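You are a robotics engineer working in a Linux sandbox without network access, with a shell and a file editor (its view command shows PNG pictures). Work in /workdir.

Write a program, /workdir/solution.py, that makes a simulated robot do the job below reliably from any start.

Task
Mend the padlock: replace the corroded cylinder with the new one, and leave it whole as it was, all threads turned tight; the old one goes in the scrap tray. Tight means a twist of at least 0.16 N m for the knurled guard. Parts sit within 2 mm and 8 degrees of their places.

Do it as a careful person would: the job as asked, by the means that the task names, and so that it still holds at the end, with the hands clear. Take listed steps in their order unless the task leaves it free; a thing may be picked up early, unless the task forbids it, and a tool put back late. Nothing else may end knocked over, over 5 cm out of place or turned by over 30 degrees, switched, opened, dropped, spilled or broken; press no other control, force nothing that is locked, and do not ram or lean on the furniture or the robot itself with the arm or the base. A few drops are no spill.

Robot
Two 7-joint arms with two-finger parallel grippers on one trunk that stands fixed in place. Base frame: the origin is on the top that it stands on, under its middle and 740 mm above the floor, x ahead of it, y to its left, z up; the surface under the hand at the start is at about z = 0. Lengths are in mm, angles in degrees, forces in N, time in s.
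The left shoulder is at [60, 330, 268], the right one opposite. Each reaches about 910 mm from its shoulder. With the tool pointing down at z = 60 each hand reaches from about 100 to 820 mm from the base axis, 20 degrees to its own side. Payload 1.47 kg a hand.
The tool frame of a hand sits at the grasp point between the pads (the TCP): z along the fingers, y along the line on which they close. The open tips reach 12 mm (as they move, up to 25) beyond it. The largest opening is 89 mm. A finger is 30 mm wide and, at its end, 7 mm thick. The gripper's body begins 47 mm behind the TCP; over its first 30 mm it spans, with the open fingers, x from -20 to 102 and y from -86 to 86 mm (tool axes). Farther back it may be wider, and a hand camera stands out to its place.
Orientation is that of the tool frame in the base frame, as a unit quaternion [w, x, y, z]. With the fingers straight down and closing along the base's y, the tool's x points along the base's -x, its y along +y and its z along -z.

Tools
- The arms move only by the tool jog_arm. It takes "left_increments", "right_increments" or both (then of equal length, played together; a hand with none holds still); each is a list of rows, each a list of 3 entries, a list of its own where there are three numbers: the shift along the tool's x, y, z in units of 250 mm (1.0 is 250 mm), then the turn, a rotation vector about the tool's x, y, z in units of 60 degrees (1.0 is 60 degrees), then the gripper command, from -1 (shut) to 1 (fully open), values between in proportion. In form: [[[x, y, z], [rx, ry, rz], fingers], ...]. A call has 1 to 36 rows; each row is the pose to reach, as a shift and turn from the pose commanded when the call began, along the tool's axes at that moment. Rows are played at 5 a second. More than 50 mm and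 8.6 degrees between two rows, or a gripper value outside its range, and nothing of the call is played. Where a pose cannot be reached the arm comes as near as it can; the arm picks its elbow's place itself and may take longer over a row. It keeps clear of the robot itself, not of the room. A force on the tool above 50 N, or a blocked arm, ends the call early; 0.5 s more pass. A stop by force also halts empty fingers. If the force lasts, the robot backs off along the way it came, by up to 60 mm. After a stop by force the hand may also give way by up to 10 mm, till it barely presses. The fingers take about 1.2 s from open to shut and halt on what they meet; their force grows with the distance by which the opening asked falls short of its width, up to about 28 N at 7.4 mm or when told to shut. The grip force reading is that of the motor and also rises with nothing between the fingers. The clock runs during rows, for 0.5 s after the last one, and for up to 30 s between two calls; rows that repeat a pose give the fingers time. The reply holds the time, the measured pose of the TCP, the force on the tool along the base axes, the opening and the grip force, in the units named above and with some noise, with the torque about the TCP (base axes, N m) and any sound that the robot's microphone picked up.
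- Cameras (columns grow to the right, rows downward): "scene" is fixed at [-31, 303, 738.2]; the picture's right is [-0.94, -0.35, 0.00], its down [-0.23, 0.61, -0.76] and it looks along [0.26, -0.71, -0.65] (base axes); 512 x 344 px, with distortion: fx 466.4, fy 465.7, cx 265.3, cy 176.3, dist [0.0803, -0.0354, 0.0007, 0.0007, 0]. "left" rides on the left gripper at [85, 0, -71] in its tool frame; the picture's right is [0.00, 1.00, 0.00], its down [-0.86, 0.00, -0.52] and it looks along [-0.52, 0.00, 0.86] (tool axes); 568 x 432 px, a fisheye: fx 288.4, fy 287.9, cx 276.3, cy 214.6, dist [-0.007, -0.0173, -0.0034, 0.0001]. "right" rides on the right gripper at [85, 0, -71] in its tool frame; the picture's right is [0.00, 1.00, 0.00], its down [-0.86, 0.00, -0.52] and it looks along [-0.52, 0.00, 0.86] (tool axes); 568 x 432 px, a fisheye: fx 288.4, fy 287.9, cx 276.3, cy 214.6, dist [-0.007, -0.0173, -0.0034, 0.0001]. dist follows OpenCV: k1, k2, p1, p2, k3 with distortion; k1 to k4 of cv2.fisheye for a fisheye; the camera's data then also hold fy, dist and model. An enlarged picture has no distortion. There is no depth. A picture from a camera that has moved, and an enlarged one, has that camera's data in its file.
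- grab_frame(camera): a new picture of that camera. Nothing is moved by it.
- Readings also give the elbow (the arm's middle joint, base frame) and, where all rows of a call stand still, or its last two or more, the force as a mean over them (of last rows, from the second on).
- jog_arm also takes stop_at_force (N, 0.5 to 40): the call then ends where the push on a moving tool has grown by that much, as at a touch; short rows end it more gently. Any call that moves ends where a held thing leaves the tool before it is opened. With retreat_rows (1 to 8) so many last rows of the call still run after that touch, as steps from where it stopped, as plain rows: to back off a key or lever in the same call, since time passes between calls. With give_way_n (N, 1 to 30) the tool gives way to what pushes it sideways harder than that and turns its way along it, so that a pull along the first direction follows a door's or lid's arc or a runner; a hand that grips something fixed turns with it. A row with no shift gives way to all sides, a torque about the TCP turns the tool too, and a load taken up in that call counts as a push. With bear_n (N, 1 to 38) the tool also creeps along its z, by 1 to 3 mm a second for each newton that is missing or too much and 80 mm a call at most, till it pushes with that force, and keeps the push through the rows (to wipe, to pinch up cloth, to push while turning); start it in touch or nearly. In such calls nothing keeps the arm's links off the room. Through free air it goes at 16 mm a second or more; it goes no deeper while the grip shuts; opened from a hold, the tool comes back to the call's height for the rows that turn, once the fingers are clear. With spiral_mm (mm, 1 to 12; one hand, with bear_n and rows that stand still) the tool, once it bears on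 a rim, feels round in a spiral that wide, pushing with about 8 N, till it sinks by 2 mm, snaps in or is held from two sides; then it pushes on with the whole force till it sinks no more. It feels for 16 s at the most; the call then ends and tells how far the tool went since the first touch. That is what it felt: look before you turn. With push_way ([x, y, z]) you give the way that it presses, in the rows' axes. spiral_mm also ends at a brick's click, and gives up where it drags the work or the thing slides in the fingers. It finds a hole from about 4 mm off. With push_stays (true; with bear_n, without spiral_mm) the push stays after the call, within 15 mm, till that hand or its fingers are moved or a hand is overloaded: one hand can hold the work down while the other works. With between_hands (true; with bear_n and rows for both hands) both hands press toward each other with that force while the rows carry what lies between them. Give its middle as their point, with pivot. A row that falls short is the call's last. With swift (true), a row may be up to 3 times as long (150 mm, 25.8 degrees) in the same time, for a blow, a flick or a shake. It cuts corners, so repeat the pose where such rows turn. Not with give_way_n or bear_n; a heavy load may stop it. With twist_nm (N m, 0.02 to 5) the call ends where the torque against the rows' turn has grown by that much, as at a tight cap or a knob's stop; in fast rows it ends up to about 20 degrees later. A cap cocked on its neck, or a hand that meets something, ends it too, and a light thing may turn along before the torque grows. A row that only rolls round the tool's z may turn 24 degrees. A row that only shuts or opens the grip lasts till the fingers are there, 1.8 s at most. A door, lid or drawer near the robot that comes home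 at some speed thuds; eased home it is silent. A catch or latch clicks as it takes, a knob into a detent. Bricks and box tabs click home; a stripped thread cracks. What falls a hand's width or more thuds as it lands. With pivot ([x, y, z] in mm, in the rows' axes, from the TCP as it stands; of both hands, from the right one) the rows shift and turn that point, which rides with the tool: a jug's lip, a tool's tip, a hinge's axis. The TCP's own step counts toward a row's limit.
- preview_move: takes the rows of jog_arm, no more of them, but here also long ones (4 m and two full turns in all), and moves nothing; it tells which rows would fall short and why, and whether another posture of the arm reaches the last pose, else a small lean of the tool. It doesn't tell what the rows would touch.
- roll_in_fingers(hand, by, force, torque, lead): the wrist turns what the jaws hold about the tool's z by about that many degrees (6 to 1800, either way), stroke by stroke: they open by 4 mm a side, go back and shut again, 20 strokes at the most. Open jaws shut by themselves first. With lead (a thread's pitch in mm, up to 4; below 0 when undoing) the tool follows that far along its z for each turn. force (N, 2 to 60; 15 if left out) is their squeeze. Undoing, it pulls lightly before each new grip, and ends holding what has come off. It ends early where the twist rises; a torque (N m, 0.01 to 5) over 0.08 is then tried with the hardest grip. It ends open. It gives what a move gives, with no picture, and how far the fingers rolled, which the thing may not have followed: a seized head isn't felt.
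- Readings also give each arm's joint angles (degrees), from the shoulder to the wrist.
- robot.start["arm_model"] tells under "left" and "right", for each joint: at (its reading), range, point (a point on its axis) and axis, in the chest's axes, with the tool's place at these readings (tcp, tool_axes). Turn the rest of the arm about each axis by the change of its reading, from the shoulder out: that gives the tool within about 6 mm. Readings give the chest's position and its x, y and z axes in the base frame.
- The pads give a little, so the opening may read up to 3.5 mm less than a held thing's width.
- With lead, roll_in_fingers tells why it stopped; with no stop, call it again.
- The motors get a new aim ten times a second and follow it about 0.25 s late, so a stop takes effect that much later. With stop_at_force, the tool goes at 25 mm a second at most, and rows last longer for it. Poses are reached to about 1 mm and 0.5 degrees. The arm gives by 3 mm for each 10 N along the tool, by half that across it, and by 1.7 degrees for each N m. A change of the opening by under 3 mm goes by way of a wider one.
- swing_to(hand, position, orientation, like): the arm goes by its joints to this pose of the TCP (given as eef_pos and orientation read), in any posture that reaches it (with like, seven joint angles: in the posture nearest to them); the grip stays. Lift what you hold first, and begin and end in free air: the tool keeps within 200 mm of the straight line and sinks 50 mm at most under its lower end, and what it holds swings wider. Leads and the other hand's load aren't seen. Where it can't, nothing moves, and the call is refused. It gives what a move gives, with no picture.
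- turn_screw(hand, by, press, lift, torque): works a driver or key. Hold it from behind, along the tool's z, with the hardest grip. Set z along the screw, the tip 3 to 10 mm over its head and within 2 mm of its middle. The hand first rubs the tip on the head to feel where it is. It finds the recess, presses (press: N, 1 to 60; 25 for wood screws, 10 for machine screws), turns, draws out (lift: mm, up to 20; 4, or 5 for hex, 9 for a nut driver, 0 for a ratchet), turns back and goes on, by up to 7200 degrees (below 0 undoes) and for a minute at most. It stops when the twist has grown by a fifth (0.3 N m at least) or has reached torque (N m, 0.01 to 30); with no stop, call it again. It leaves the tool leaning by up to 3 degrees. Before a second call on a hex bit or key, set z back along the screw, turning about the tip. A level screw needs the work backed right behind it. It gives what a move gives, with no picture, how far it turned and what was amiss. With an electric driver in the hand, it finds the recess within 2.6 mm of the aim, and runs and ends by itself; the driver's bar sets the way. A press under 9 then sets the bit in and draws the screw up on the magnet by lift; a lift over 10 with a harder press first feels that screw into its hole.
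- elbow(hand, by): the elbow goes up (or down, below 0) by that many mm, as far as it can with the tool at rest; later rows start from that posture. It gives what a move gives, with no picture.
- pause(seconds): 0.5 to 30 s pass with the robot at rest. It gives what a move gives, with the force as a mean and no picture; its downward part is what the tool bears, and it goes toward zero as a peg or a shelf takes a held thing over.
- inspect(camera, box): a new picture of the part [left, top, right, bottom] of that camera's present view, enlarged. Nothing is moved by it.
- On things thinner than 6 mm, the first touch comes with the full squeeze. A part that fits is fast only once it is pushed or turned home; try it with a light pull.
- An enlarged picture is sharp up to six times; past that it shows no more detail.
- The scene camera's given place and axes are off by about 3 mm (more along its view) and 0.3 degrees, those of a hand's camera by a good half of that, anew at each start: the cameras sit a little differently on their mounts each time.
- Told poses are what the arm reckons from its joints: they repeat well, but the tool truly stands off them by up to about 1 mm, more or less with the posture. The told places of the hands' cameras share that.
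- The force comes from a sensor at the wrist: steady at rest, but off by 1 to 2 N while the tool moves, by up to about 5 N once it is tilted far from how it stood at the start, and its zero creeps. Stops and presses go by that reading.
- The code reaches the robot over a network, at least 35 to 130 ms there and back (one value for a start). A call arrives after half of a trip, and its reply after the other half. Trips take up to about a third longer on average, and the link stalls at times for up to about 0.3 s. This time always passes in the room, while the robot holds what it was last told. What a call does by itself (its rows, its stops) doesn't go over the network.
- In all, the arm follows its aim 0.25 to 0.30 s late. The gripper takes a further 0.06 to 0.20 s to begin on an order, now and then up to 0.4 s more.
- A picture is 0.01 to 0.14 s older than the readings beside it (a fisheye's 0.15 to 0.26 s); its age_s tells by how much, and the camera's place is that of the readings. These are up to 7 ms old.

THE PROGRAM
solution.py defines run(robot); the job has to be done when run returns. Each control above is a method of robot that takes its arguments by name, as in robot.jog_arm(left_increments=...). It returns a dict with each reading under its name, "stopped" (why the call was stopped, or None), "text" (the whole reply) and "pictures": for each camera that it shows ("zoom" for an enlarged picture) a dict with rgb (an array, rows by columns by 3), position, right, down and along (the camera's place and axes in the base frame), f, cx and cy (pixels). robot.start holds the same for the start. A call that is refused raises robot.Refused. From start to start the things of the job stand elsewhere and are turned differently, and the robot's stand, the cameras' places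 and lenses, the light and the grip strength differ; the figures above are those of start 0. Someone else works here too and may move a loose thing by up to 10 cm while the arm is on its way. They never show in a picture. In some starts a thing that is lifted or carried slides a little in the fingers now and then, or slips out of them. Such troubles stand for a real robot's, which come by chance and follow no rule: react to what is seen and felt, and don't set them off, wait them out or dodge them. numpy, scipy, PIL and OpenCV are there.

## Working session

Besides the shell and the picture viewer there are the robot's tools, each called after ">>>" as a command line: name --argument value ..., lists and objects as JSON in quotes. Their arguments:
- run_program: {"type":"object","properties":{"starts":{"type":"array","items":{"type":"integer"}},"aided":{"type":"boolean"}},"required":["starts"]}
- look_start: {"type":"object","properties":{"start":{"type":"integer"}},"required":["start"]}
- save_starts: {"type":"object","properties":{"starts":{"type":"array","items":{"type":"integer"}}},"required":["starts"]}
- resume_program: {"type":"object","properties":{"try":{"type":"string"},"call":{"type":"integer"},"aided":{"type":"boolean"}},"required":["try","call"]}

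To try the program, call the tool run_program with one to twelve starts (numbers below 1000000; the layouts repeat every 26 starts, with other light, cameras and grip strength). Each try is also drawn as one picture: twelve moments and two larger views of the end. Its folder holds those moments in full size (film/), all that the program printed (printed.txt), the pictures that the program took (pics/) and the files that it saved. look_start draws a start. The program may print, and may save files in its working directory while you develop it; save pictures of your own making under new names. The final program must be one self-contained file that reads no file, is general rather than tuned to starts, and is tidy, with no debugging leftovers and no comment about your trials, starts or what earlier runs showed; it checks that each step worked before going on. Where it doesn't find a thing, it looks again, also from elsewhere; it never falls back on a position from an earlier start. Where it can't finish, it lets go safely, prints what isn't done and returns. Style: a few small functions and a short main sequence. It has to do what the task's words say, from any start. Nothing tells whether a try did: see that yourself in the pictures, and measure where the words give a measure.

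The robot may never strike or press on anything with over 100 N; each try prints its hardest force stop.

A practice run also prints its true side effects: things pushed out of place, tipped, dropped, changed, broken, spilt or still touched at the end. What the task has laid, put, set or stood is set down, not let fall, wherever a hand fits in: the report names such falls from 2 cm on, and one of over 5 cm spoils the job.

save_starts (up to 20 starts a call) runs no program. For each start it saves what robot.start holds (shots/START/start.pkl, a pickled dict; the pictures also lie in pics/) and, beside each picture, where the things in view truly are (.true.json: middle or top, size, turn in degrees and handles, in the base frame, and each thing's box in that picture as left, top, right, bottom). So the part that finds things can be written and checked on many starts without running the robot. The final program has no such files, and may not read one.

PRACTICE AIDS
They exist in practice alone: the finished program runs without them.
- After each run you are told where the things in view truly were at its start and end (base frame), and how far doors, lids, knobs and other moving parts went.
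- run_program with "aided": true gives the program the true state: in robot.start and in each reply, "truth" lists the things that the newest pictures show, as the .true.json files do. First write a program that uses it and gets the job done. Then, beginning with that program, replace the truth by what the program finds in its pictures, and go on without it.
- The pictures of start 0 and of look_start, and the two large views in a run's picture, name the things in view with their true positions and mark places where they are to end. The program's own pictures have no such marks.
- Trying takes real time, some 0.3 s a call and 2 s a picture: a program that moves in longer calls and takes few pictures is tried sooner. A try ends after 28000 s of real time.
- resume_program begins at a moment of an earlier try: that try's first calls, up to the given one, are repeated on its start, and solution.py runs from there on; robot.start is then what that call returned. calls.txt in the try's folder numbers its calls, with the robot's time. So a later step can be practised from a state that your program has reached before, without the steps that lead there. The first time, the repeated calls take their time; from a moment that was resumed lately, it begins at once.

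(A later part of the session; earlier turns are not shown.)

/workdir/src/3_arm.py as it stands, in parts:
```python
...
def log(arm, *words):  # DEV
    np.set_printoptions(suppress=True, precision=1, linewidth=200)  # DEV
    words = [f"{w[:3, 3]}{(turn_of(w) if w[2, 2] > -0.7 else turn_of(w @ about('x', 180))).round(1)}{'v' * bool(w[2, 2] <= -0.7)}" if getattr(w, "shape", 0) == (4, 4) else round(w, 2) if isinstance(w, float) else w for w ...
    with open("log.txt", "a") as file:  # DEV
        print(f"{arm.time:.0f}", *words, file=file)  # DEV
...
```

>>> run_program --starts '[32,4,11,20,2,8,13,19,21,25]'

```text
start 32: the program ran to its end; ended at 1616 s after 1259 calls; force stops 0; side effects: none; picture: runs/024_start32/film.png
truly, at the start (base frame, mm): new cylinder middle [189.0, -211.0, 17.0], turned 160.0 degrees; weather cover middle [198.0, -360.0, 109.0], turned -90.0 degrees; scrap top [101.0, -519.0, 4.0], turned -112.0 degrees; leaflet middle [447.0, 200.0, 133.0], turned -90.0 degrees; leaflet middle [446.0, -261.0, 133.0], turned -84.0 degrees; knurled nut middle [253.0, 5.0, 5.0], turned -90.0 degrees; steel collar middle [248.0, 85.0, 4.0], turned -90.0 degrees; scrap tray middle [101.0, -519.0, 15.0], turned -112.0 degrees; number dial middle [158.0, 20.0, 4.0], turned 10.0 degrees
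truly, at the end (base frame, mm): new cylinder middle [198.0, -360.0, 103.0], turned -90.0 degrees; knurled guard middle [228.0, -625.0, 17.0], turned 123.0 degrees; weather cover middle [277.0, -493.0, 17.0], turned -127.0 degrees; corroded cylinder middle [102.0, -520.0, 21.0], turned -122.0 degrees; scrap top [101.0, -519.0, 4.0], turned -112.0 degrees; padlock body middle [198.0, -360.0, 58.0], turned -90.0 degrees; leaflet middle [446.0, -261.0, 133.0], turned -84.0 degrees; leaflet middle [447.0, 200.0, 133.0], turned -90.0 degrees; scrap tray middle [101.0, -519.0, 15.0], turned -112.0 degrees; steel collar middle [248.0, 85.0, 4.0], turned -90.0 degrees; knurled nut middle [253.0, 5.0, 5.0], turned -90.0 degrees; dial lock body middle [248.0, 377.0, 58.0], turned -90.0 degrees
Trouble: TEST drop of the new cylinder.
Trouble: the place for the new cylinder is not as it was seen.
Trouble: TEST drop of the knurled guard.
Trouble: the knurled guard was not found.
Trouble: the knurled guard was not found.
Trouble: the knurled guard was not found.
Trouble: the knurled guard was not found.
Trouble: there is no pose that the arm can reach.
Trouble: the knurled guard was not found.
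Trouble: the knurled guard was not found.
Not done: screw the guard on; tighten the guard; put the cover on.

start 4: the program ran to its end; ended at 799 s after 630 calls; force stops 0; side effects: none; picture: runs/024_start4/film.png
truly, at the start (base frame, mm): new cylinder middle [150.0, -71.0, 17.0], turned -16.0 degrees; knurled guard middle [198.0, -260.0, 112.0], turned -90.0 degrees; weather cover middle [198.0, -260.0, 109.0], turned -90.0 degrees; corroded cylinder middle [198.0, -260.0, 103.0], turned -90.0 degrees; scrap top [310.0, -261.0, 4.0], turned 94.0 degrees; leaflet middle [503.0, -296.0, 133.0], turned -85.0 degrees; knurled nut middle [253.0, 105.0, 5.0], turned -90.0 degrees; leaflet middle [447.0, 300.0, 133.0], turned -90.0 degrees; scrap tray middle [310.0, -261.0, 15.0], turned 94.0 degrees; padlock body middle [198.0, -260.0, 58.0], turned -90.0 degrees
truly, at the end (base frame, mm): new cylinder middle [201.0, -255.0, 121.0], turned -85.0 degrees; knurled guard middle [325.0, -131.0, 12.0], turned -59.0 degrees; weather cover middle [301.0, -421.0, 17.0], turned -111.0 degrees; corroded cylinder middle [312.0, -259.0, 21.0], turned -73.0 degrees; scrap top [310.0, -261.0, 4.0], turned 94.0 degrees; padlock body middle [198.0, -260.0, 58.0], turned -89.0 degrees; scrap tray middle [310.0, -261.0, 15.0], turned 94.0 degrees; leaflet middle [503.0, -296.0, 133.0], turned -85.0 degrees; leaflet middle [447.0, 300.0, 133.0], turned -90.0 degrees; knurled nut middle [253.0, 105.0, 5.0], turned -90.0 degrees; steel collar middle [248.0, 185.0, 4.0], turned -90.0 degrees
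Trouble: TEST drop of the new cylinder.
Trouble: the new cylinder was not found.
Trouble: the new cylinder was not found.
Trouble: the new cylinder was not found.
Trouble: the new cylinder was not found.
Trouble: the new cylinder was not found.
Trouble: the new cylinder was not found.
Trouble: the new cylinder was not found.
Not done: put the new cylinder in; screw the guard on; tighten the guard; put the cover on.

start 11: the program ran to its end; ended at 524 s after 404 calls; force stops 0; side effects: none; picture: runs/024_start11/film.png
truly, at the start (base frame, mm): new cylinder middle [108.0, -243.0, 17.0], turned 16.0 degrees; knurled guard middle [198.0, -260.0, 112.0], turned -90.0 degrees; weather cover middle [198.0, -260.0, 109.0], turned -90.0 degrees; corroded cylinder middle [198.0, -260.0, 103.0], turned -90.0 degrees; scrap top [254.0, -433.0, 4.0], turned -114.0 degrees; leaflet middle [468.0, -286.0, 133.0], turned -78.0 degrees; scrap tray middle [254.0, -433.0, 15.0], turned -114.0 degrees; knurled nut middle [253.0, 105.0, 5.0], turned -90.0 degrees; padlock body middle [198.0, -260.0, 58.0], turned -90.0 degrees; steel collar middle [248.0, 185.0, 4.0], turned -90.0 degrees; leaflet middle [447.0, 300.0, 133.0], turned -90.0 degrees; number dial middle [158.0, 120.0, 4.0], turned 10.0 degrees
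truly, at the end (base frame, mm): new cylinder middle [87.0, -276.0, 17.0], turned 2.0 degrees; knurled guard middle [252.0, -107.0, 12.0], turned -46.0 degrees; weather cover middle [277.0, -11.0, 17.0], turned -34.0 degrees; corroded cylinder middle [255.0, -434.0, 21.0], turned -118.0 degrees; scrap top [254.0, -433.0, 4.0], turned -114.0 degrees; padlock body middle [198.0, -260.0, 58.0], turned -89.0 degrees; leaflet middle [468.0, -286.0, 133.0], turned -78.0 degrees; scrap tray middle [254.0, -433.0, 15.0], turned -114.0 degrees; leaflet middle [447.0, 300.0, 133.0], turned -90.0 degrees; knurled nut middle [253.0, 105.0, 5.0], turned -90.0 degrees; steel collar middle [248.0, 185.0, 4.0], turned -90.0 degrees
Trouble: there is no pose that the arm can reach.
Trouble: there is no pose that the arm can reach.
Trouble: there is no clear way for the arm.
Trouble: there is no clear way for the arm.
Trouble: there is no clear way for the arm.
Trouble: there is no clear way for the arm.
Trouble: there is no clear way for the arm.
Trouble: the new cylinder was not found.
Not done: put the new cylinder in; screw the guard on; tighten the guard; put the cover on.

start 20: the program ran to its end; ended at 1523 s after 1100 calls; force stops 0; side effects: padlock leaflet on the floor; picture: runs/024_start20/film.png
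truly, at the start (base frame, mm): new cylinder middle [145.0, -212.0, 17.0], turned -15.0 degrees; knurled guard middle [198.0, -310.0, 112.0], turned -90.0 degrees; weather cover middle [198.0, -310.0, 109.0], turned -90.0 degrees; corroded cylinder middle [198.0, -310.0, 103.0], turned -90.0 degrees; scrap top [190.0, -490.0, 4.0], turned -130.0 degrees; knurled nut middle [253.0, 55.0, 5.0], turned -90.0 degrees; steel collar middle [248.0, 135.0, 4.0], turned -90.0 degrees; number dial middle [158.0, 70.0, 4.0], turned 10.0 degrees; padlock body middle [198.0, -310.0, 58.0], turned -90.0 degrees; leaflet middle [447.0, 250.0, 133.0], turned -90.0 degrees; scrap tray middle [190.0, -490.0, 15.0], turned -130.0 degrees
truly, at the end (base frame, mm): new cylinder middle [198.0, -310.0, 103.0], turned -91.0 degrees; knurled guard middle [198.0, -310.0, 112.0], turned -89.0 degrees; weather cover middle [103.0, 22.0, 24.0], turned 126.0 degrees; corroded cylinder middle [191.0, -491.0, 21.0], turned -141.0 degrees; scrap top [190.0, -490.0, 4.0], turned -130.0 degrees; padlock body middle [198.0, -310.0, 58.0], turned -91.0 degrees; scrap tray middle [190.0, -490.0, 15.0], turned -130.0 degrees; leaflet middle [447.0, 250.0, 133.0], turned -90.0 degrees; steel collar middle [248.0, 135.0, 4.0], turned -90.0 degrees; knurled nut middle [253.0, 55.0, 5.0], turned -90.0 degrees
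Trouble: TEST drop of the new cylinder.
Trouble: TEST drop of the knurled guard.
Trouble: TEST drop of the weather cover.
Trouble: the weather cover was not found.
Trouble: the weather cover was not found.
Trouble: the weather cover was not found.
Trouble: the weather cover was not found.
Trouble: the weather cover was not found.
Trouble: the weather cover was not found.
Trouble: the weather cover was not found.
Not done: put the cover on.

start 2: the program ran to its end; ended at 611 s after 463 calls; force stops 0; side effects: none; picture: runs/024_start2/film.png
truly, at the start (base frame, mm): new cylinder middle [57.0, -208.0, 17.0], turned -29.0 degrees; knurled guard middle [198.0, -360.0, 112.0], turned -90.0 degrees; weather cover middle [198.0, -360.0, 109.0], turned -90.0 degrees; corroded cylinder middle [198.0, -360.0, 103.0], turned -90.0 degrees; scrap top [177.0, -533.0, 4.0], turned -78.0 degrees; knurled nut middle [253.0, 5.0, 5.0], turned -90.0 degrees; scrap tray middle [177.0, -533.0, 15.0], turned -78.0 degrees; leaflet middle [447.0, 200.0, 133.0], turned -90.0 degrees; steel collar middle [248.0, 85.0, 4.0], turned -90.0 degrees; number dial middle [158.0, 20.0, 4.0], turned 10.0 degrees; number dial middle [158.0, 95.0, 4.0], turned 175.0 degrees; number dial middle [83.0, 10.0, 4.0], turned 80.0 degrees
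truly, at the end (base frame, mm): new cylinder middle [302.0, -432.0, 7.0], turned -38.0 degrees; knurled guard middle [300.0, -251.0, 12.0], turned -82.0 degrees; weather cover middle [308.0, -472.0, 17.0], turned -129.0 degrees; corroded cylinder middle [178.0, -532.0, 21.0], turned -104.0 degrees; scrap top [177.0, -533.0, 4.0], turned -78.0 degrees; padlock body middle [198.0, -360.0, 58.0], turned -89.0 degrees; leaflet middle [476.0, -360.0, 133.0], turned -89.0 degrees; leaflet middle [447.0, 200.0, 133.0], turned -90.0 degrees; scrap tray middle [177.0, -533.0, 15.0], turned -78.0 degrees; steel collar middle [248.0, 85.0, 4.0], turned -90.0 degrees; knurled nut middle [253.0, 5.0, 5.0], turned -90.0 degrees; dial lock body middle [248.0, 377.0, 58.0], turned -90.0 degrees
Trouble: the new cylinder has tipped in the fingers.
Trouble: the new cylinder slipped out of the fingers.
Trouble: the new cylinder was not found.
Trouble: the new cylinder was not found.
Trouble: the new cylinder was not found.
Trouble: the new cylinder was not found.
Trouble: the new cylinder was not found.
Trouble: the new cylinder was not found.
Not done: put the new cylinder in; screw the guard on; tighten the guard; put the cover on.

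start 8: the program ran to its end; ended at 619 s after 417 calls; force stops 0; side effects: none; picture: runs/024_start8/film.png
truly, at the start (base frame, mm): new cylinder middle [250.0, -301.0, 17.0], turned -63.0 degrees; knurled guard middle [198.0, -310.0, 112.0], turned -90.0 degrees; weather cover middle [198.0, -310.0, 109.0], turned -90.0 degrees; corroded cylinder middle [198.0, -310.0, 103.0], turned -90.0 degrees; scrap top [184.0, -505.0, 4.0], turned -94.0 degrees; leaflet middle [407.0, -208.0, 133.0], turned -82.0 degrees; knurled nut middle [253.0, 55.0, 5.0], turned -90.0 degrees; padlock body middle [198.0, -310.0, 58.0], turned -90.0 degrees; scrap tray middle [184.0, -505.0, 15.0], turned -94.0 degrees; steel collar middle [248.0, 135.0, 4.0], turned -90.0 degrees; number dial middle [158.0, 70.0, 4.0], turned 10.0 degrees
truly, at the end (base frame, mm): new cylinder middle [289.0, -273.0, 7.0], turned 178.0 degrees; knurled guard middle [325.0, -516.0, 12.0], turned -132.0 degrees; weather cover middle [181.0, -108.0, 17.0], turned -28.0 degrees; corroded cylinder middle [185.0, -504.0, 21.0], turned -99.0 degrees; scrap top [184.0, -505.0, 4.0], turned -94.0 degrees; padlock body middle [198.0, -310.0, 58.0], turned -89.0 degrees; leaflet middle [407.0, -208.0, 133.0], turned -82.0 degrees; leaflet middle [447.0, 250.0, 133.0], turned -90.0 degrees; scrap tray middle [184.0, -505.0, 15.0], turned -94.0 degrees; steel collar middle [248.0, 135.0, 4.0], turned -90.0 degrees; knurled nut middle [253.0, 55.0, 5.0], turned -90.0 degrees
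Trouble: the new cylinder slipped out of the fingers.
Trouble: there is no pose that the arm can reach.
Trouble: there is no pose that the arm can reach.
Trouble: TEST drop of the new cylinder.
Trouble: the new cylinder slipped out of the fingers.
Trouble: there is no clear way for the arm.
Trouble: there is no clear way for the arm.
Trouble: there is no clear way for the arm.
Not done: put the new cylinder in; screw the guard on; tighten the guard; put the cover on.

start 13: the program ran to its end; ended at 1645 s after 1123 calls; force stops 0; side effects: none; picture: runs/024_start13/film.png
truly, at the start (base frame, mm): new cylinder middle [214.0, -385.0, 17.0], turned 29.0 degrees; knurled guard middle [198.0, -260.0, 112.0], turned -90.0 degrees; weather cover middle [198.0, -260.0, 109.0], turned -90.0 degrees; corroded cylinder middle [198.0, -260.0, 103.0], turned -90.0 degrees; scrap top [105.0, -142.0, 4.0], turned -126.0 degrees; leaflet middle [471.0, -286.0, 133.0], turned -77.0 degrees; padlock body middle [198.0, -260.0, 58.0], turned -90.0 degrees; knurled nut middle [253.0, 105.0, 5.0], turned -90.0 degrees; scrap tray middle [105.0, -142.0, 15.0], turned -126.0 degrees; steel collar middle [248.0, 185.0, 4.0], turned -90.0 degrees; number dial middle [158.0, 120.0, 4.0], turned 10.0 degrees; leaflet middle [447.0, 300.0, 133.0], turned -90.0 degrees
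truly, at the end (base frame, mm): new cylinder middle [198.0, -260.0, 103.0], turned -91.0 degrees; knurled guard middle [198.0, -260.0, 112.0], turned -46.0 degrees; weather cover middle [198.0, -260.0, 109.0], turned -91.0 degrees; corroded cylinder middle [107.0, -141.0, 21.0], turned -58.0 degrees; scrap top [105.0, -141.0, 4.0], turned -126.0 degrees; padlock body middle [198.0, -260.0, 58.0], turned -91.0 degrees; leaflet middle [471.0, -286.0, 133.0], turned -77.0 degrees; leaflet middle [447.0, 300.0, 133.0], turned -90.0 degrees; scrap tray middle [105.0, -141.0, 15.0], turned -126.0 degrees; knurled nut middle [253.0, 105.0, 5.0], turned -90.0 degrees; steel collar middle [248.0, 185.0, 4.0], turned -90.0 degrees
Trouble: the weather cover slipped out of the fingers.
Trouble: TEST drop of the new cylinder.
Trouble: there is no pose that the arm can reach.
Trouble: there is no pose that the arm can reach.
Trouble: there is no pose that the arm can reach.
Trouble: the new cylinder slipped out of the fingers.
Trouble: the fingers missed the knurled guard.
Trouble: TEST drop of the knurled guard.
Trouble: the knurled guard has shifted in the fingers.
Trouble: TEST drop of the weather cover.
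The padlock is mended.

start 19: the program ran to its end; ended at 1011 s after 694 calls; force stops 2, the hardest at 50 N; side effects: none; picture: runs/024_start19/film.png
truly, at the start (base frame, mm): new cylinder middle [63.0, -205.0, 17.0], turned 80.0 degrees; knurled guard middle [198.0, -260.0, 112.0], turned -90.0 degrees; weather cover middle [198.0, -260.0, 109.0], turned -90.0 degrees; corroded cylinder middle [198.0, -260.0, 103.0], turned -90.0 degrees; scrap top [192.0, -436.0, 4.0], turned -103.0 degrees; padlock body middle [198.0, -260.0, 58.0], turned -90.0 degrees; scrap tray middle [192.0, -436.0, 15.0], turned -103.0 degrees; leaflet middle [382.0, -163.0, 133.0], turned -86.0 degrees; knurled nut middle [253.0, 105.0, 5.0], turned -90.0 degrees
truly, at the end (base frame, mm): new cylinder middle [444.0, -420.0, 7.0], turned -58.0 degrees; knurled guard middle [205.0, -59.0, 12.0], turned -32.0 degrees; weather cover middle [325.0, -469.0, 17.0], turned -162.0 degrees; corroded cylinder middle [193.0, -437.0, 21.0], turned -129.0 degrees; scrap top [192.0, -436.0, 4.0], turned -103.0 degrees; padlock body middle [198.0, -260.0, 58.0], turned -89.0 degrees; leaflet middle [382.0, -163.0, 133.0], turned -86.0 degrees; scrap tray middle [192.0, -436.0, 15.0], turned -103.0 degrees; leaflet middle [447.0, 300.0, 133.0], turned -90.0 degrees; knurled nut middle [253.0, 105.0, 5.0], turned -90.0 degrees; steel collar middle [248.0, 185.0, 4.0], turned -90.0 degrees
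Trouble: the new cylinder slipped out of the fingers.
Trouble: TEST drop of the new cylinder.
Trouble: the new cylinder slipped out of the fingers.
Trouble: the arm did not get to its goal.
Trouble: the arm did not get to its goal.
Trouble: the arm did not get to its goal.
Trouble: the arm did not get to its goal.
Trouble: the arm did not get to its goal.
Not done: put the new cylinder in; screw the guard on; tighten the guard; put the cover on.

start 21: the program ran to its end; ended at 716 s after 574 calls; force stops 0; side effects: none; picture: runs/024_start21/film.png
truly, at the start (base frame, mm): new cylinder middle [254.0, -408.0, 17.0], turned -113.0 degrees; knurled guard middle [198.0, -310.0, 112.0], turned -90.0 degrees; weather cover middle [198.0, -310.0, 109.0], turned -90.0 degrees; corroded cylinder middle [198.0, -310.0, 103.0], turned -90.0 degrees; scrap top [164.0, -484.0, 4.0], turned -116.0 degrees; leaflet middle [433.0, -255.0, 133.0], turned -88.0 degrees; leaflet middle [447.0, 250.0, 133.0], turned -90.0 degrees; knurled nut middle [253.0, 55.0, 5.0], turned -90.0 degrees; scrap tray middle [164.0, -484.0, 15.0], turned -116.0 degrees; steel collar middle [248.0, 135.0, 4.0], turned -90.0 degrees
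truly, at the end (base frame, mm): new cylinder middle [338.0, -355.0, 19.0], turned 96.0 degrees; knurled guard middle [251.0, -60.0, 12.0], turned -40.0 degrees; weather cover middle [204.0, -155.0, 17.0], turned -39.0 degrees; corroded cylinder middle [165.0, -484.0, 21.0], turned -145.0 degrees; scrap top [164.0, -484.0, 4.0], turned -116.0 degrees; padlock body middle [198.0, -310.0, 58.0], turned -89.0 degrees; leaflet middle [433.0, -255.0, 133.0], turned -88.0 degrees; scrap tray middle [164.0, -484.0, 15.0], turned -116.0 degrees; leaflet middle [447.0, 250.0, 133.0], turned -90.0 degrees; steel collar middle [248.0, 135.0, 4.0], turned -90.0 degrees; knurled nut middle [253.0, 55.0, 5.0], turned -90.0 degrees
Trouble: TEST drop of the new cylinder.
Trouble: the new cylinder was not found.
Trouble: the new cylinder was not found.
Trouble: the new cylinder was not found.
Trouble: the new cylinder was not found.
Trouble: the new cylinder was not found.
Trouble: the new cylinder was not found.
Trouble: the new cylinder was not found.
Not done: put the new cylinder in; screw the guard on; tighten the guard; put the cover on.

start 25: the program ran to its end; ended at 726 s after 529 calls; force stops 0; side effects: none; picture: runs/024_start25/film.png
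truly, at the start (base frame, mm): new cylinder middle [196.0, -261.0, 17.0], turned 51.0 degrees; knurled guard middle [198.0, -360.0, 112.0], turned -90.0 degrees; weather cover middle [198.0, -360.0, 109.0], turned -90.0 degrees; corroded cylinder middle [198.0, -360.0, 103.0], turned -90.0 degrees; scrap top [222.0, -537.0, 4.0], turned -97.0 degrees; scrap tray middle [222.0, -537.0, 15.0], turned -97.0 degrees; knurled nut middle [253.0, 5.0, 5.0], turned -90.0 degrees; leaflet middle [447.0, 200.0, 133.0], turned -90.0 degrees; steel collar middle [248.0, 85.0, 4.0], turned -90.0 degrees; number dial middle [158.0, 20.0, 4.0], turned 10.0 degrees
truly, at the end (base frame, mm): new cylinder middle [253.0, -156.0, 17.0], turned -160.0 degrees; knurled guard middle [156.0, -84.0, 12.0], turned -29.0 degrees; weather cover middle [36.0, -565.0, 17.0], turned 174.0 degrees; corroded cylinder middle [223.0, -537.0, 21.0], turned -96.0 degrees; scrap top [222.0, -537.0, 4.0], turned -97.0 degrees; padlock body middle [198.0, -360.0, 58.0], turned -90.0 degrees; leaflet middle [390.0, -328.0, 133.0], turned -92.0 degrees; leaflet middle [447.0, 200.0, 133.0], turned -90.0 degrees; scrap tray middle [222.0, -537.0, 15.0], turned -97.0 degrees; steel collar middle [248.0, 85.0, 4.0], turned -90.0 degrees; knurled nut middle [253.0, 5.0, 5.0], turned -90.0 degrees; dial lock body middle [248.0, 377.0, 58.0], turned -90.0 degrees
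Trouble: TEST drop of the new cylinder.
Trouble: the place for the new cylinder is not as it was seen.
Trouble: there is no clear way for the arm.
Trouble: there is no clear way for the arm.
Trouble: there is no clear way for the arm.
Trouble: there is no clear way for the arm.
Trouble: there is no clear way for the arm.
Trouble: there is no clear way for the arm.
Not done: put the new cylinder in; screw the guard on; tighten the guard; put the cover on.
```

```bash
cd /workdir && show(){ echo "== $1"; awk -v t=$2 '$1>=t' runs/$1/log.txt | awk '/option/ && /False/ {n++; last=$0; next} {if(n){print "   (" n " unreachable) " last; n=0}; print}' | cut -c1-165 | head -$3; }; show 024_start11 300 32; show 024_start25 370 45
```

```text
== 024_start11
302 see corroded cylinder [ 199.4 -259.8  105.7][  0.1   0.  -88.9] 0.88 112 flipped 0.95 58
309 grasp corroded cylinder [ 199.3 -259.6  137.4][0.  0.5 0. ]v 19.8 19.96 [-0.3 -0.1  0.1] 27.7
314 hold corroded cylinder [-1.9  0.  34.7][ 0.8  0.3 89.6]v change [ 0.1 -2.2 -3. ][0.3 0.3 0.4] 0.87 19.8
314 option 27 0.0 [ 256.3 -433.6   55.7][  0.2   0.7 -27.8]v [221.9 -27.8  55.7  -0.    0.7] 153.23 True
320 see scrap tray [ 253.7 -432.7   15.5][ 0.  -0.1 65.6] 0.85 477 flipped 0.07 287
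321 hold corroded cylinder [-1.4  0.  34.2][ 0.8 -0.1 89.4]v change [-0.   0.4  0.5][-0.3  0.2  0.1] 0.87 19.8
327 hold corroded cylinder [-1.4  0.  34.1][ 0.7 -0.  89.6]v change [0.  0.1 0.1][-0.  -0.1 -0.2] 0.86 19.8
327 set down corroded cylinder [ 254.5 -433.4   21.4][  -0.2    0.3 -117.6] True 0.32
331 see scrap tray [ 253.9 -432.6   15.5][-0.  -0.1 65.6] 0.88 516 flipped 0.07 310
333 see corroded cylinder [ 254.6 -433.5   21.3][   0.1   -0.  -117.4] 0.95 153 flipped 0.99 101
347 option 6 0 [ 155.8 -154.4  280. ][-0.  -0.  61.4]v [200.   61.4 280.    0.   -0. ] 287.15 True
351 see new cylinder [ 107.4 -241.8   16.9][-0.1 -0.  16.4] 0.95 153 flipped 0.99 101
   (9 unreachable) 383 option 3 84.35 [  64.3 -233.6   30.6][-11.1 -44.1 -26.8]v [  96.5   87.4   30.6 -115.7  -45. ] 177.04 False
383 option 3 104.8 [  68.1 -219.6   30.6][-11.1 -44.1 -26.8]v [ 110.7   85.8   30.6 -114.1  -45. ] 184.95 True
394 nudged [  68.1 -219.6   30.6][-11.1 -44.1 -26.8]v [  75.3 -223.4   30.2][-11.  -43.9 -26.7]v None
395 TROUBLE there is no pose that the arm can reach
413 option 6 0 [ 161.8 -157.8  280. ][-0.  -0.  59.4]v [200.   59.4 280.    0.   -0. ] 287.15 True
419 see new cylinder [ 109.1 -243.2   16.8][-0.1  0.  17.2] 0.95 155 flipped 0.97 103
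   (11 unreachable) 447 option 3 91.19 [  66.2 -234.7   30.6][-11.6 -44.  -28. ]v [  95.5   86.3   30.6 -115.8  -45. ] 176.47 False
447 option 3 101.88 [ 125.  -201.5   31.3][-27.6  27.3  87.4]v [144.   63.2  31.3  27.3  35. ] 214.69 True
459 nudged [ 125.  -201.5   31.3][-27.6  27.3  87.4]v [ 101.1 -243.3   31.5][-27.6  27.1  87.4]v None
460 TROUBLE there is no pose that the arm can reach
462 TROUBLE there is no clear way for the arm
465 TROUBLE there is no clear way for the arm
468 TROUBLE there is no clear way for the arm
471 TROUBLE there is no clear way for the arm
474 TROUBLE there is no clear way for the arm
508 option 6 0 [ 481.8 -540.3  280. ][ -0.    0.  -26.5]v [471.3 -26.5 280.    0.   -0. ] 472.61 True
518 see new cylinder [ 497.3 -543.    17. ][  -0.    0. -172.] 0.16 153 flipped 0.2 102
518 wrong colour
518 TROUBLE the new cylinder was not found
== 024_start25
372 option 6 0 [ 211.1 -178.   280. ][-0.  -0.  45.2]v [214.4  45.2 280.    0.   -0. ] 293.65 True
378 see new cylinder [ 228.4 -155.2   16.9][ 0.1  0.1 44.5] 0.87 154 flipped 0.84 99
380 option 145 2.17 [ 228.5 -155.3   40.9][  0.1   0.  134.5]v [242.7  46.   40.9  88.5  -0.1] 168.05 True
388 see new cylinder [ 228.8 -156.2   16.9][ 0.   0.1 45.1] 0.91 153 flipped 1.0 101
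394 grasp new cylinder [ 228.8 -156.1   40.6][  0.1  -0.1 135.1]v 20.1 19.96 [0.1 0.1 0.2] 28.0
396 hold new cylinder [-0.2 -0.  23.3][-0.  -0.2 90. ]v change [ 0.  -0.   0.5][-0. -0.  0.] 0.88 20.1
405 DROP new cylinder [ 198.5 -360.   193.4][-0.1  0.  -0.5]v 10 15
405 TROUBLE TEST drop of the new cylinder
411 see new cylinder [ 198.2 -360.   103.1][ -0.  -0. -91.] 0.31 108 flipped 0.34 56
411 wrong colour
415 see new cylinder [ 199.7 -359.2  105.9][ -0.   -0.  -89.5] 0.27 112 flipped 0.3 60
415 wrong colour
419 see new cylinder [ 198.5 -363.1  103.1][ -0.1   0.  -90.6] 0.29 113 flipped 0.33 61
419 wrong colour
432 option 6 0 [ 224.4 -216.1  280. ][-0.  -0.  34.7]v [200.   34.7 280.    0.   -0. ] 287.15 True
435 see new cylinder [ 222.9 -215.5    6.5][  20.8  114.6 -113.8] 0.9 103 flipped 0.87 155
435 option 7 6.83 [ 220.9 -155.6  136.5][-0.  -0.  91.9]v [237.3  47.3 136.5  44.6  -0. ] 198.36 True
440 see new cylinder [ 222.2 -216.7    6.6][  20.8  114.6 -113.8] 0.97 103 flipped 0.65 155
442 option 15 41.89 [ 222.  -213.9   29.9][-6.4  6.2 91.7]v [199.3  35.6  29.9  56.2   8. ] 145.22 True
445 see new cylinder [ 222.6 -216.5    6.8][  20.9  114.6 -113.9] 0.97 103 flipped 0.65 155
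453 grasp new cylinder [ 222.1 -214.3   30.8][-6.8  6.3 91.5]v 19.5 19.79 [ 0.5 -0.5  0.3] 28.1
455 hold new cylinder [ 1.2 -0.  24.2][ 48.  -70.9 -55.2] change [0.2 0.1 0.1][-0.1  0.5 -0.1] 0.96 19.5
455 option 218 74.46 [ 178.  -154.6   30.6][-10.8   3.4 145.1]v [211.4  56.1  30.6  89.3   8.5] 139.27 True
466 hold new cylinder [ 1.3 -0.  24.1][ 48.2 -70.7 -55.2] change [-0.  -0.1 -0.1][ 0.   0.1 -0.1] 0.98 19.5
471 hold new cylinder [ 1.3 -0.  24.1][ 48.2 -70.6 -55.2] change [ 0.  -0.  -0.1][ 0.   0.1 -0. ] 0.98 19.5
471 set down new cylinder [ 180.1 -156.3    7.2][-28.3  96.5 -78.7] True 0.67
488 option 6 0 [ 176.5 -167.4  280. ][-0.  -0.  54.4]v [200.   54.4 280.    0.   -0. ] 287.15 True
493 see new cylinder [ 181.8 -152.1   10. ][104.9 -11.5  92.4] 1.0 82 flipped 1.0 82
493 option 7 8.45 [ 132.7 -117.6  140. ][ -0.  -0. 145.]v [224.4  71.1 140.   73.9  -0. ] 190.27 True
500 see new cylinder [ 179.6 -156.4    7. ][-48.6  94.5 -94.5] 0.85 101 flipped 0.56 153
   (1 unreachable) 501 option 14 17.14 [ 189.  -163.1   31.7][  9.3  29.  -34.7]v [210.9  52.3  31.7 -87.8  30. ] 175.32 False
501 option 14 43.21 [ 179.6 -156.4   27.6][ -0.   -0.  144.5]v [210.8  55.4  27.6  89.   -0. ] 134.98 True
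505 see new cylinder [ 180.  -156.1    6.5][-27.9  96.6 -78.6] 0.98 103 flipped 0.65 155
505 option 14 17.13 [ 189.3 -162.9   32.2][  9.2  29.  -34.5]v [211.3  52.3  32.2 -87.6  30. ] 176.19 True
515 see new cylinder [ 179.5 -155.9    6.5][-27.8  96.6 -78.7] 0.92 155 flipped 0.99 103
520 grasp new cylinder [ 188.8 -162.8   32. ][  9.1  29.1 -34.5]v 19.5 19.79 [-0.9  0.9  0.6] 27.9
522 hold new cylinder [ 2.6  0.1 27.2][110.9  74.4  63.8] change [-0.1 -0.7  0.2][ 0.3 -0.  -0.2] 0.88 19.5
   (2 unreachable) 522 option 88 2.68 [ 203.3 -178.5   28.5][154.7  -4.4  88.7] [208.5  46.6  28.5 -49.8 -59.7] 135.6 False
522 option 88 6.3 [  87.2 -121.4   28.5][-137.7  -40.5  -79. ] [210.4  82.6  28.5 -49.8 -59.7] 136.09 True
539 hold new cylinder [ 2.4  0.1 27.4][110.8  74.4  63.7] change [ 0.   0.1 -0.3][-0.1 -0.  -0.1] 0.86 19.5
545 hold new cylinder [ 3.2 -0.9 35.5][-22.8 -37.   68. ]v change [ 2.   7.2 -3.4][18.6 -4.6 -2. ] 0.89 19.5
545 set down new cylinder [ 113.5 -102.5   15.2][ 16.3 -10.3 -36.4] False -3.51
545 TROUBLE the place for the new cylinder is not as it was seen
   (1 unreachable) 560 option 132 -4.63 [ 229.3 -181.6   42.3][ 32.2 -31.6  86.8]v [225.2  41.2  42.3  49.8 -40.7] 101.61 False
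560 option 132 -4.32 [ 228.6 -154.4   42.3][-33.  -31.2 -88.9]v [ 243.4   46.2   42.3 -139.4  -40.7] 319.6 True
```

```bash
cd /workdir && cat > dev/show.sh <<'E'
# usage: show.sh run t0 lines
echo "== $1"; awk -v t=$2 '$1>=t' /workdir/runs/$1/log.txt | grep -v " stroke \| pull \| hold .* 0\.[789][0-9]* [0-9.]*$" | awk '/option/ && /False/ {n++; next} {if(n){printf "(%d unreachable) ", n; n=0}; print}' | sed 's/  */ /g; s/\[ /[/g' | cut -c1-150 | head -$3
E
sh dev/show.sh 024_start20 1020 42; sh dev/show.sh 024_start19 690 40
```

```text
== 024_start20
1023 option 6 0 [107.3 -19.2 280. ][-0. -0. 81.3]v [314.4 81.3 280. 0. -0. ] 352.0 True
1027 see weather cover [104.4 20.4 19.9][48.2 94.6 95. ] 0.68 253 flipped 0.71 345
1027 option 4 7.49 [153. 55.6 149.8][-0. -0. 36.]v [396.7 76.4 149.8 -40.4 -0. ] 345.57 True
1033 see weather cover [102.2 18.6 20.3][44. 98.7 98.9] 0.47 253 flipped 0.28 345
1033 TROUBLE the weather cover was not found
1044 see weather cover [197.8 -310.2 108.8][-0.1 0.1 -90.7] 0.29 251 flipped 0.19 343
1048 see weather cover [197.7 -309.9 108.9][0.2 0.2 -90.7] 0.32 272 flipped 0.24 364
1052 see weather cover [197.9 -310.1 108.8][0.1 0.2 -90.9] 0.28 272 flipped 0.21 364
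1066 option 6 0 [107.1 -19.7 280. ][-0. -0. 81.4]v [313.8 81.4 280. 0. -0. ] 351.63 True
1074 see weather cover [104.1 20.7 19.9][48.2 94.7 95.1] 0.69 253 flipped 0.71 345
1074 option 4 7.49 [152.5 56. 149.7][-0. -0. 36.1]v [396.9 76.5 149.7 -40.4 -0. ] 345.79 True
1080 see weather cover [102.2 18.9 20.3][44.1 98.7 98.9] 0.48 253 flipped 0.3 345
1098 option 6 0 [106.6 -17.9 280. ][-0. -0. 81.5]v [315.5 81.5 280. 0. -0. ] 352.77 True
1108 see weather cover [104.3 20.5 20. ][48.2 94.6 95.1] 0.69 253 flipped 0.72 345
1108 option 4 7.5 [152.8 55.8 150. ][-0. -0. 36.1]v [396.8 76.5 150. -40.4 -0. ] 345.78 True
1114 see weather cover [101.9 18.9 20.4][44. 98.7 98.9] 0.47 253 flipped 0.3 345
1114 TROUBLE the weather cover was not found
1124 see weather cover [197.8 -310.1 108.8][-0. -0. -90.8] 0.3 251 flipped 0.19 343
1128 see weather cover [197.8 -309.9 109. ][0.3 0.1 -90.8] 0.32 272 flipped 0.26 364
1132 see weather cover [197.6 -310.3 108.7][0.1 0.2 -91. ] 0.29 272 flipped 0.21 364
1146 option 6 0 [107.5 -19.8 280. ][-0. -0. 81.3]v [313.8 81.3 280. 0. -0. ] 351.64 True
1155 see weather cover [104.6 20.6 19.8][48.1 94.7 95.1] 0.69 253 flipped 0.73 345
1155 option 4 7.48 [153. 56.1 149.6][-0. -0. 36.2]v [397.1 76.5 149.6 -40.3 -0. ] 345.91 True
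1160 see weather cover [101.9 18.9 20.4][44. 98.8 99. ] 0.47 253 flipped 0.31 345
1179 option 6 0 [108.1 -19.5 280. ][-0. -0. 81.2]v [314.2 81.2 280. 0. -0. ] 351.88 True
1189 see weather cover [104.6 20.4 19.7][48.1 94.8 95.2] 0.69 253 flipped 0.72 345
1189 option 4 7.48 [152.9 56. 149.6][-0. -0. 36.2]v [397. 76.5 149.6 -40.3 -0. ] 345.82 True
1194 see weather cover [101.8 19.4 20.4][44.2 98.6 98.9] 0.45 253 flipped 0.3 345
1194 TROUBLE the weather cover was not found
1205 see weather cover [198. -310.2 108.9][-0.1 0.1 -90.8] 0.31 251 flipped 0.21 343
1208 see weather cover [200.1 -310. 115. ][0.3 0.3 -90.9] 0.33 272 flipped 0.26 364
1213 see weather cover [197.9 -310.1 108.9][0.4 0. -90.9] 0.28 272 flipped 0.22 364
1226 option 6 0 [107.4 -19.7 280. ][-0. -0. 81.3]v [313.9 81.3 280. 0. -0. ] 351.69 True
1235 see weather cover [104.1 20.8 20.1][48.2 94.7 95.1] 0.7 253 flipped 0.72 345
1235 option 4 7.51 [152.7 56. 150.1][-0. -0. 36.]v [397. 76.5 150.1 -40.5 -0. ] 345.98 True
1241 see weather cover [102.2 18.9 20.3][44.2 98.6 98.8] 0.47 253 flipped 0.3 345
1259 option 6 0 [109.2 -19.8 280. ][-0. -0. 81.]v [314.1 81. 280. 0. -0. ] 351.8 True
1269 see weather cover [103.8 21.1 20.3][48. 94.8 95.3] 0.63 253 flipped 0.67 345
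1269 option 4 7.52 [152.1 56.7 150.4][-0. -0. 36.3]v [397.5 76.6 150.4 -40.3 -0. ] 346.61 True
1275 see weather cover [102.2 18.7 20.4][44.1 98.7 98.9] 0.48 253 flipped 0.3 345
1275 TROUBLE the weather cover was not found
1285 see weather cover [197.9 -310.1 108.7][-0.1 0.1 -90.7] 0.31 251 flipped 0.2 343
== 024_start19
702 set down new cylinder [180.1 12.4 17.2][0. -2. -132.1] True -0.03
718 option 6 0 [169.6 -11.7 280. ][-0. -0. 71.]v [336.7 71. 280. 0. -0. ] 367.47 True
726 see new cylinder [179.9 11.6 17. ][0.1 -0.1 -131.9] 0.86 153 flipped 0.9 101
729 option 151 3.38 [179.8 11.6 41. ][-0. -0.1 -41.9]v [362. 70.7 41. -112.6 -0.1] 286.72 True
738 see new cylinder [179. 12.7 16.9][-0. 0.1 -131.7] 0.99 153 flipped 0.98 101
743 grasp new cylinder [178.9 12.8 41. ][0.1 0. -41.9]v 20.0 19.96 [0.1 -0.3 -0. ] 28.2
749 TROUBLE the new cylinder slipped out of the fingers
764 option 6 0 [232.1 -150.9 280. ][-0. -0. 46.2]v [248.4 46.2 280. 0. -0. ] 311.11 True
770 see new cylinder [252.8 -125.9 10.2][97.8 -45.2 97.8] 1.0 84 flipped 1.0 84
770 option 7 8.36 [213.9 -80.2 140.2][-0. -0. 130.4]v [293.4 58.4 140.2 72. -0. ] 247.97 True
777 see new cylinder [251.5 -126.7 6.8][-16.2 102.7 -88.7] 0.98 103 flipped 0.65 155
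779 option 10 52.45 [243.6 -117.6 32.3][-16. -34.6 -47.8]v [280.7 49.2 32.3 -98.7 -37. ] 266.21 True
792 see new cylinder [250.1 -126.2 6.7][-16.2 102.7 -88.8] 0.95 84 flipped 0.95 84
797 grasp new cylinder [242.3 -117.3 31.9][-16. -34.5 -48. ]v 19.5 19.79 [-0.1 -1.3 0.2] 27.5
(4 unreachable) 799 option 74 86.89 [433.4 -426.5 31.5][10.7 -37.6 30.6]v [385.7 -14.5 31.5 46.3 -38.6] 233.77 True
821 set down new cylinder [443.5 -420.3 6.9][-70.8 59.3 -27.9] True 0.07
838 option 6 0 [411.1 -416. 280. ][-0. 0. -13.8]v [361.5 -13.8 280. 0. -0. ] 385.45 True
844 see new cylinder [443.1 -420.7 6.2][-69.6 59. -27.9] 0.9 155 flipped 0.95 103
844 option 5 10.95 [392.2 -452.4 136.2][-0. 0. -148.1]v [354. -20.2 136.2 -127.8 -0. ] 300.97 True
852 see new cylinder [444.1 -419.3 6. ][-69.5 58.9 -27.8] 0.98 103 flipped 0.65 155
854 option 3 24.58 [458.9 -410.3 27.9][33.3 -116.3 19.2] [406.9 -11.4 27.9 -136.7 -60. ] 537.13 True
858 stop: stopped in row 15 (right hand): the force on the tool passed its limit at 50 N (the readings are fro
858 short [444.8 -418.8 281.9][36.1 -126.9 16.4] [458.9 -410.3 77.9][33.3 -116.3 19.2] stopped in row 15 (right hand): the force on the tool passed it
858 TROUBLE the arm did not get to its goal
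874 option 6 0 [411.5 -415.5 280. ][-0. 0. -13.7]v [361.7 -13.7 280. 0. -0. ] 385.65 True
880 see new cylinder [442.5 -420.8 6.2][-69.5 59. -27.9] 0.9 155 flipped 0.94 103
880 option 5 10.96 [391.5 -452.5 136.2][-0. 0. -148.2]v [353.4 -20.3 136.2 -127.9 -0. ] 300.38 True
888 see new cylinder [443.7 -419.1 5.9][-69.6 59. -27.8] 0.97 103 flipped 0.65 155
890 option 4 24.58 [458.5 -410. 27.9][33.3 -116.3 19.2] [406.4 -11.4 27.9 -136.7 -60. ] 536.79 True
894 stop: stopped in row 17 (right hand): the force on the tool passed its limit at 50 N (the readings are fro
894 short [445. -417.2 331.4][36.1 -126.9 16.5] [458.5 -410. 77.9][33.3 -116.3 19.2] stopped in row 17 (right hand): the force on the tool passed its 
894 TROUBLE the arm did not get to its goal
910 option 6 0 [411.2 -415.3 280. ][-0. 0. -13.6]v [361.4 -13.6 280. 0. -0. ] 385.42 True
916 see new cylinder [443.1 -420.3 6.2][-69.5 59.1 -28. ] 0.87 155 flipped 0.96 103
916 option 5 10.97 [392. -451.8 136.2][-0. 0. -148.3]v [353.7 -20.2 136.2 -128.1 -0. ] 300.62 True
924 see new cylinder [444.3 -418.9 6.2][-69.5 58.9 -27.8] 0.99 103 flipped 0.66 155
926 option 4 24.59 [459.1 -409.8 28.1][33.3 -116.3 19.2] [407. -11.3 28.1 -136.7 -60. ] 537.33 True
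931 stop: stopped in row 17 (right hand): the arm was blocked (hand on something outside); the commanded pose 
931 short [445.5 -418.3 331.3][36.2 -126.9 16.7] [459.1 -409.8 78.1][33.3 -116.3 19.2] stopped in row 17 (right hand): the arm was blocked (hand on so
931 TROUBLE the arm did not get to its goal
```

View /workdir/runs/024_start20/film.png

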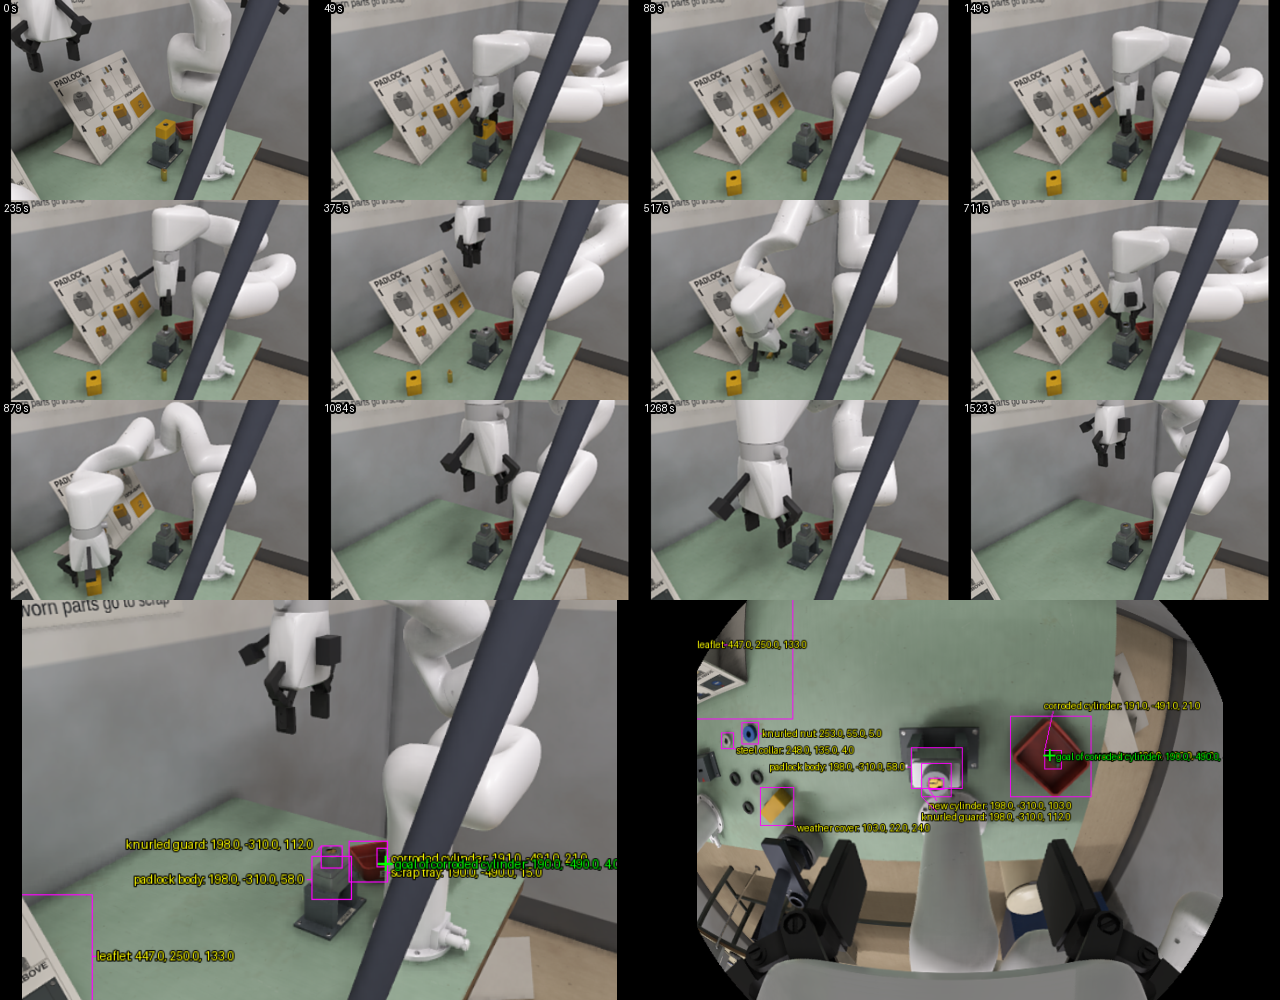

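```bash
cd /workdir && sh dev/show.sh 024_start20 855 22; sed -n '/^7[4-9][0-9] /p;/^8[0-2][0-9] /p' runs/024_start20/calls.txt | awk '$2>880 && $2<1010' | grep -v preview | awk '{printf "%s:%s:%s ", $1,$2,substr($4,1,4)}'; ls runs/024_start20/pics | grep png | awk -F_ '$1>760 && $1<860' | tr '\n' ' '
```

```text
== 024_start20
860 option 6 0 [284.7 -95.8 280. ][-0. -0. 46.2]v [324.6 46.2 280. 0. -0. ] 358.99 True
867 see weather cover [300.3 -82.5 17.2][-0. -0.1 135.5] 1.0 251 flipped 0.63 343
870 option 40 12.24 [300.3 -82.5 36.1][-0. -0. 135.5]v [344.9 45.8 36.1 89.7 -0. ] 269.37 True
875 see weather cover [300.2 -83. 17.1][0.1 -0. -44.4] 0.97 235 flipped 0.61 327
882 grasp weather cover [299.8 -83. 35.9][0.3 -0.1 135.5]v 40.0 40.03 [-0.2 -0.4 -0.5] 27.6
884 option 321 -16.46 [204. -155.7 35.6][0.2 -0.2 95.4]v [226.1 50.4 35.6 45. -0.3] 149.94 True
902 set down weather cover [204.1 -156.1 17.4][-0.4 -0. -84.9] True 0.15
918 option 6 0 [188.9 -177. 280. ][-0. -0. 49.9]v [200. 49.9 280. 0. -0. ] 287.15 True
924 see weather cover [204.1 -154.9 17.1][-0. -0.2 95.1] 1.0 272 flipped 0.64 364
926 option 74 0.02 [204.1 -154.9 30. ][0.1 -0.1 5.1]v [226.8 50.5 30. -45.4 -0.1] 150.35 True
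931 see weather cover [203.8 -155.9 17.2][0.2 -0.1 -84.9] 0.99 251 flipped 0.62 343
940 grasp weather cover [204.1 -155.8 30.7][0.1 -0.2 5.2]v 64.1 64.0 [-0. -0.5 -0.6] 27.4
949 DROP weather cover [198.4 -309.5 198.3][-0.2 0.3 0.6]v 9 16
949 TROUBLE TEST drop of the weather cover
956 see weather cover [197.7 -309.9 108.9][0.1 -0. -90.9] 0.31 251 flipped 0.22 343
960 see weather cover [197.9 -309.7 108.9][-0.2 -0.1 -90.7] 0.32 272 flipped 0.26 364
964 see weather cover [197.9 -310.1 108.8][0.2 0.3 -91. ] 0.3 272 flipped 0.2 364
977 option 6 0 [107.2 -19.7 280. ][-0. -0. 81.4]v [313.9 81.4 280. 0. -0. ] 351.66 True
986 see weather cover [104.2 20.8 20.1][48.1 94.7 95.1] 0.7 253 flipped 0.73 345
986 option 4 7.51 [152.7 56.2 150.2][-0. -0. 36.1]v [397.2 76.5 150.2 -40.4 -0. ] 346.15 True
992 see weather cover [102.2 18.9 20.3][44.3 98.4 98.7] 0.47 253 flipped 0.31 345
992 option 6 0 [475.8 -616.6 280. ][-0. 0. -34.6]v [505.1 -34.6 280. 0. -0. ] 501.17 True
761_right.png 765_right.png 769_right.png 773_right.png 777_zoom.png 782_zoom.png 790_zoom.png 794_zoom.png 798_zoom.png 802_right.png 806_right.png 810_right.png 815_zoom.png 819_zoom.png 824_right.png 828_right.png 832_right.png 836_right.png 841_zoom.png 845_zoom.png 853_zoom.png 857_zoom.png 
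```

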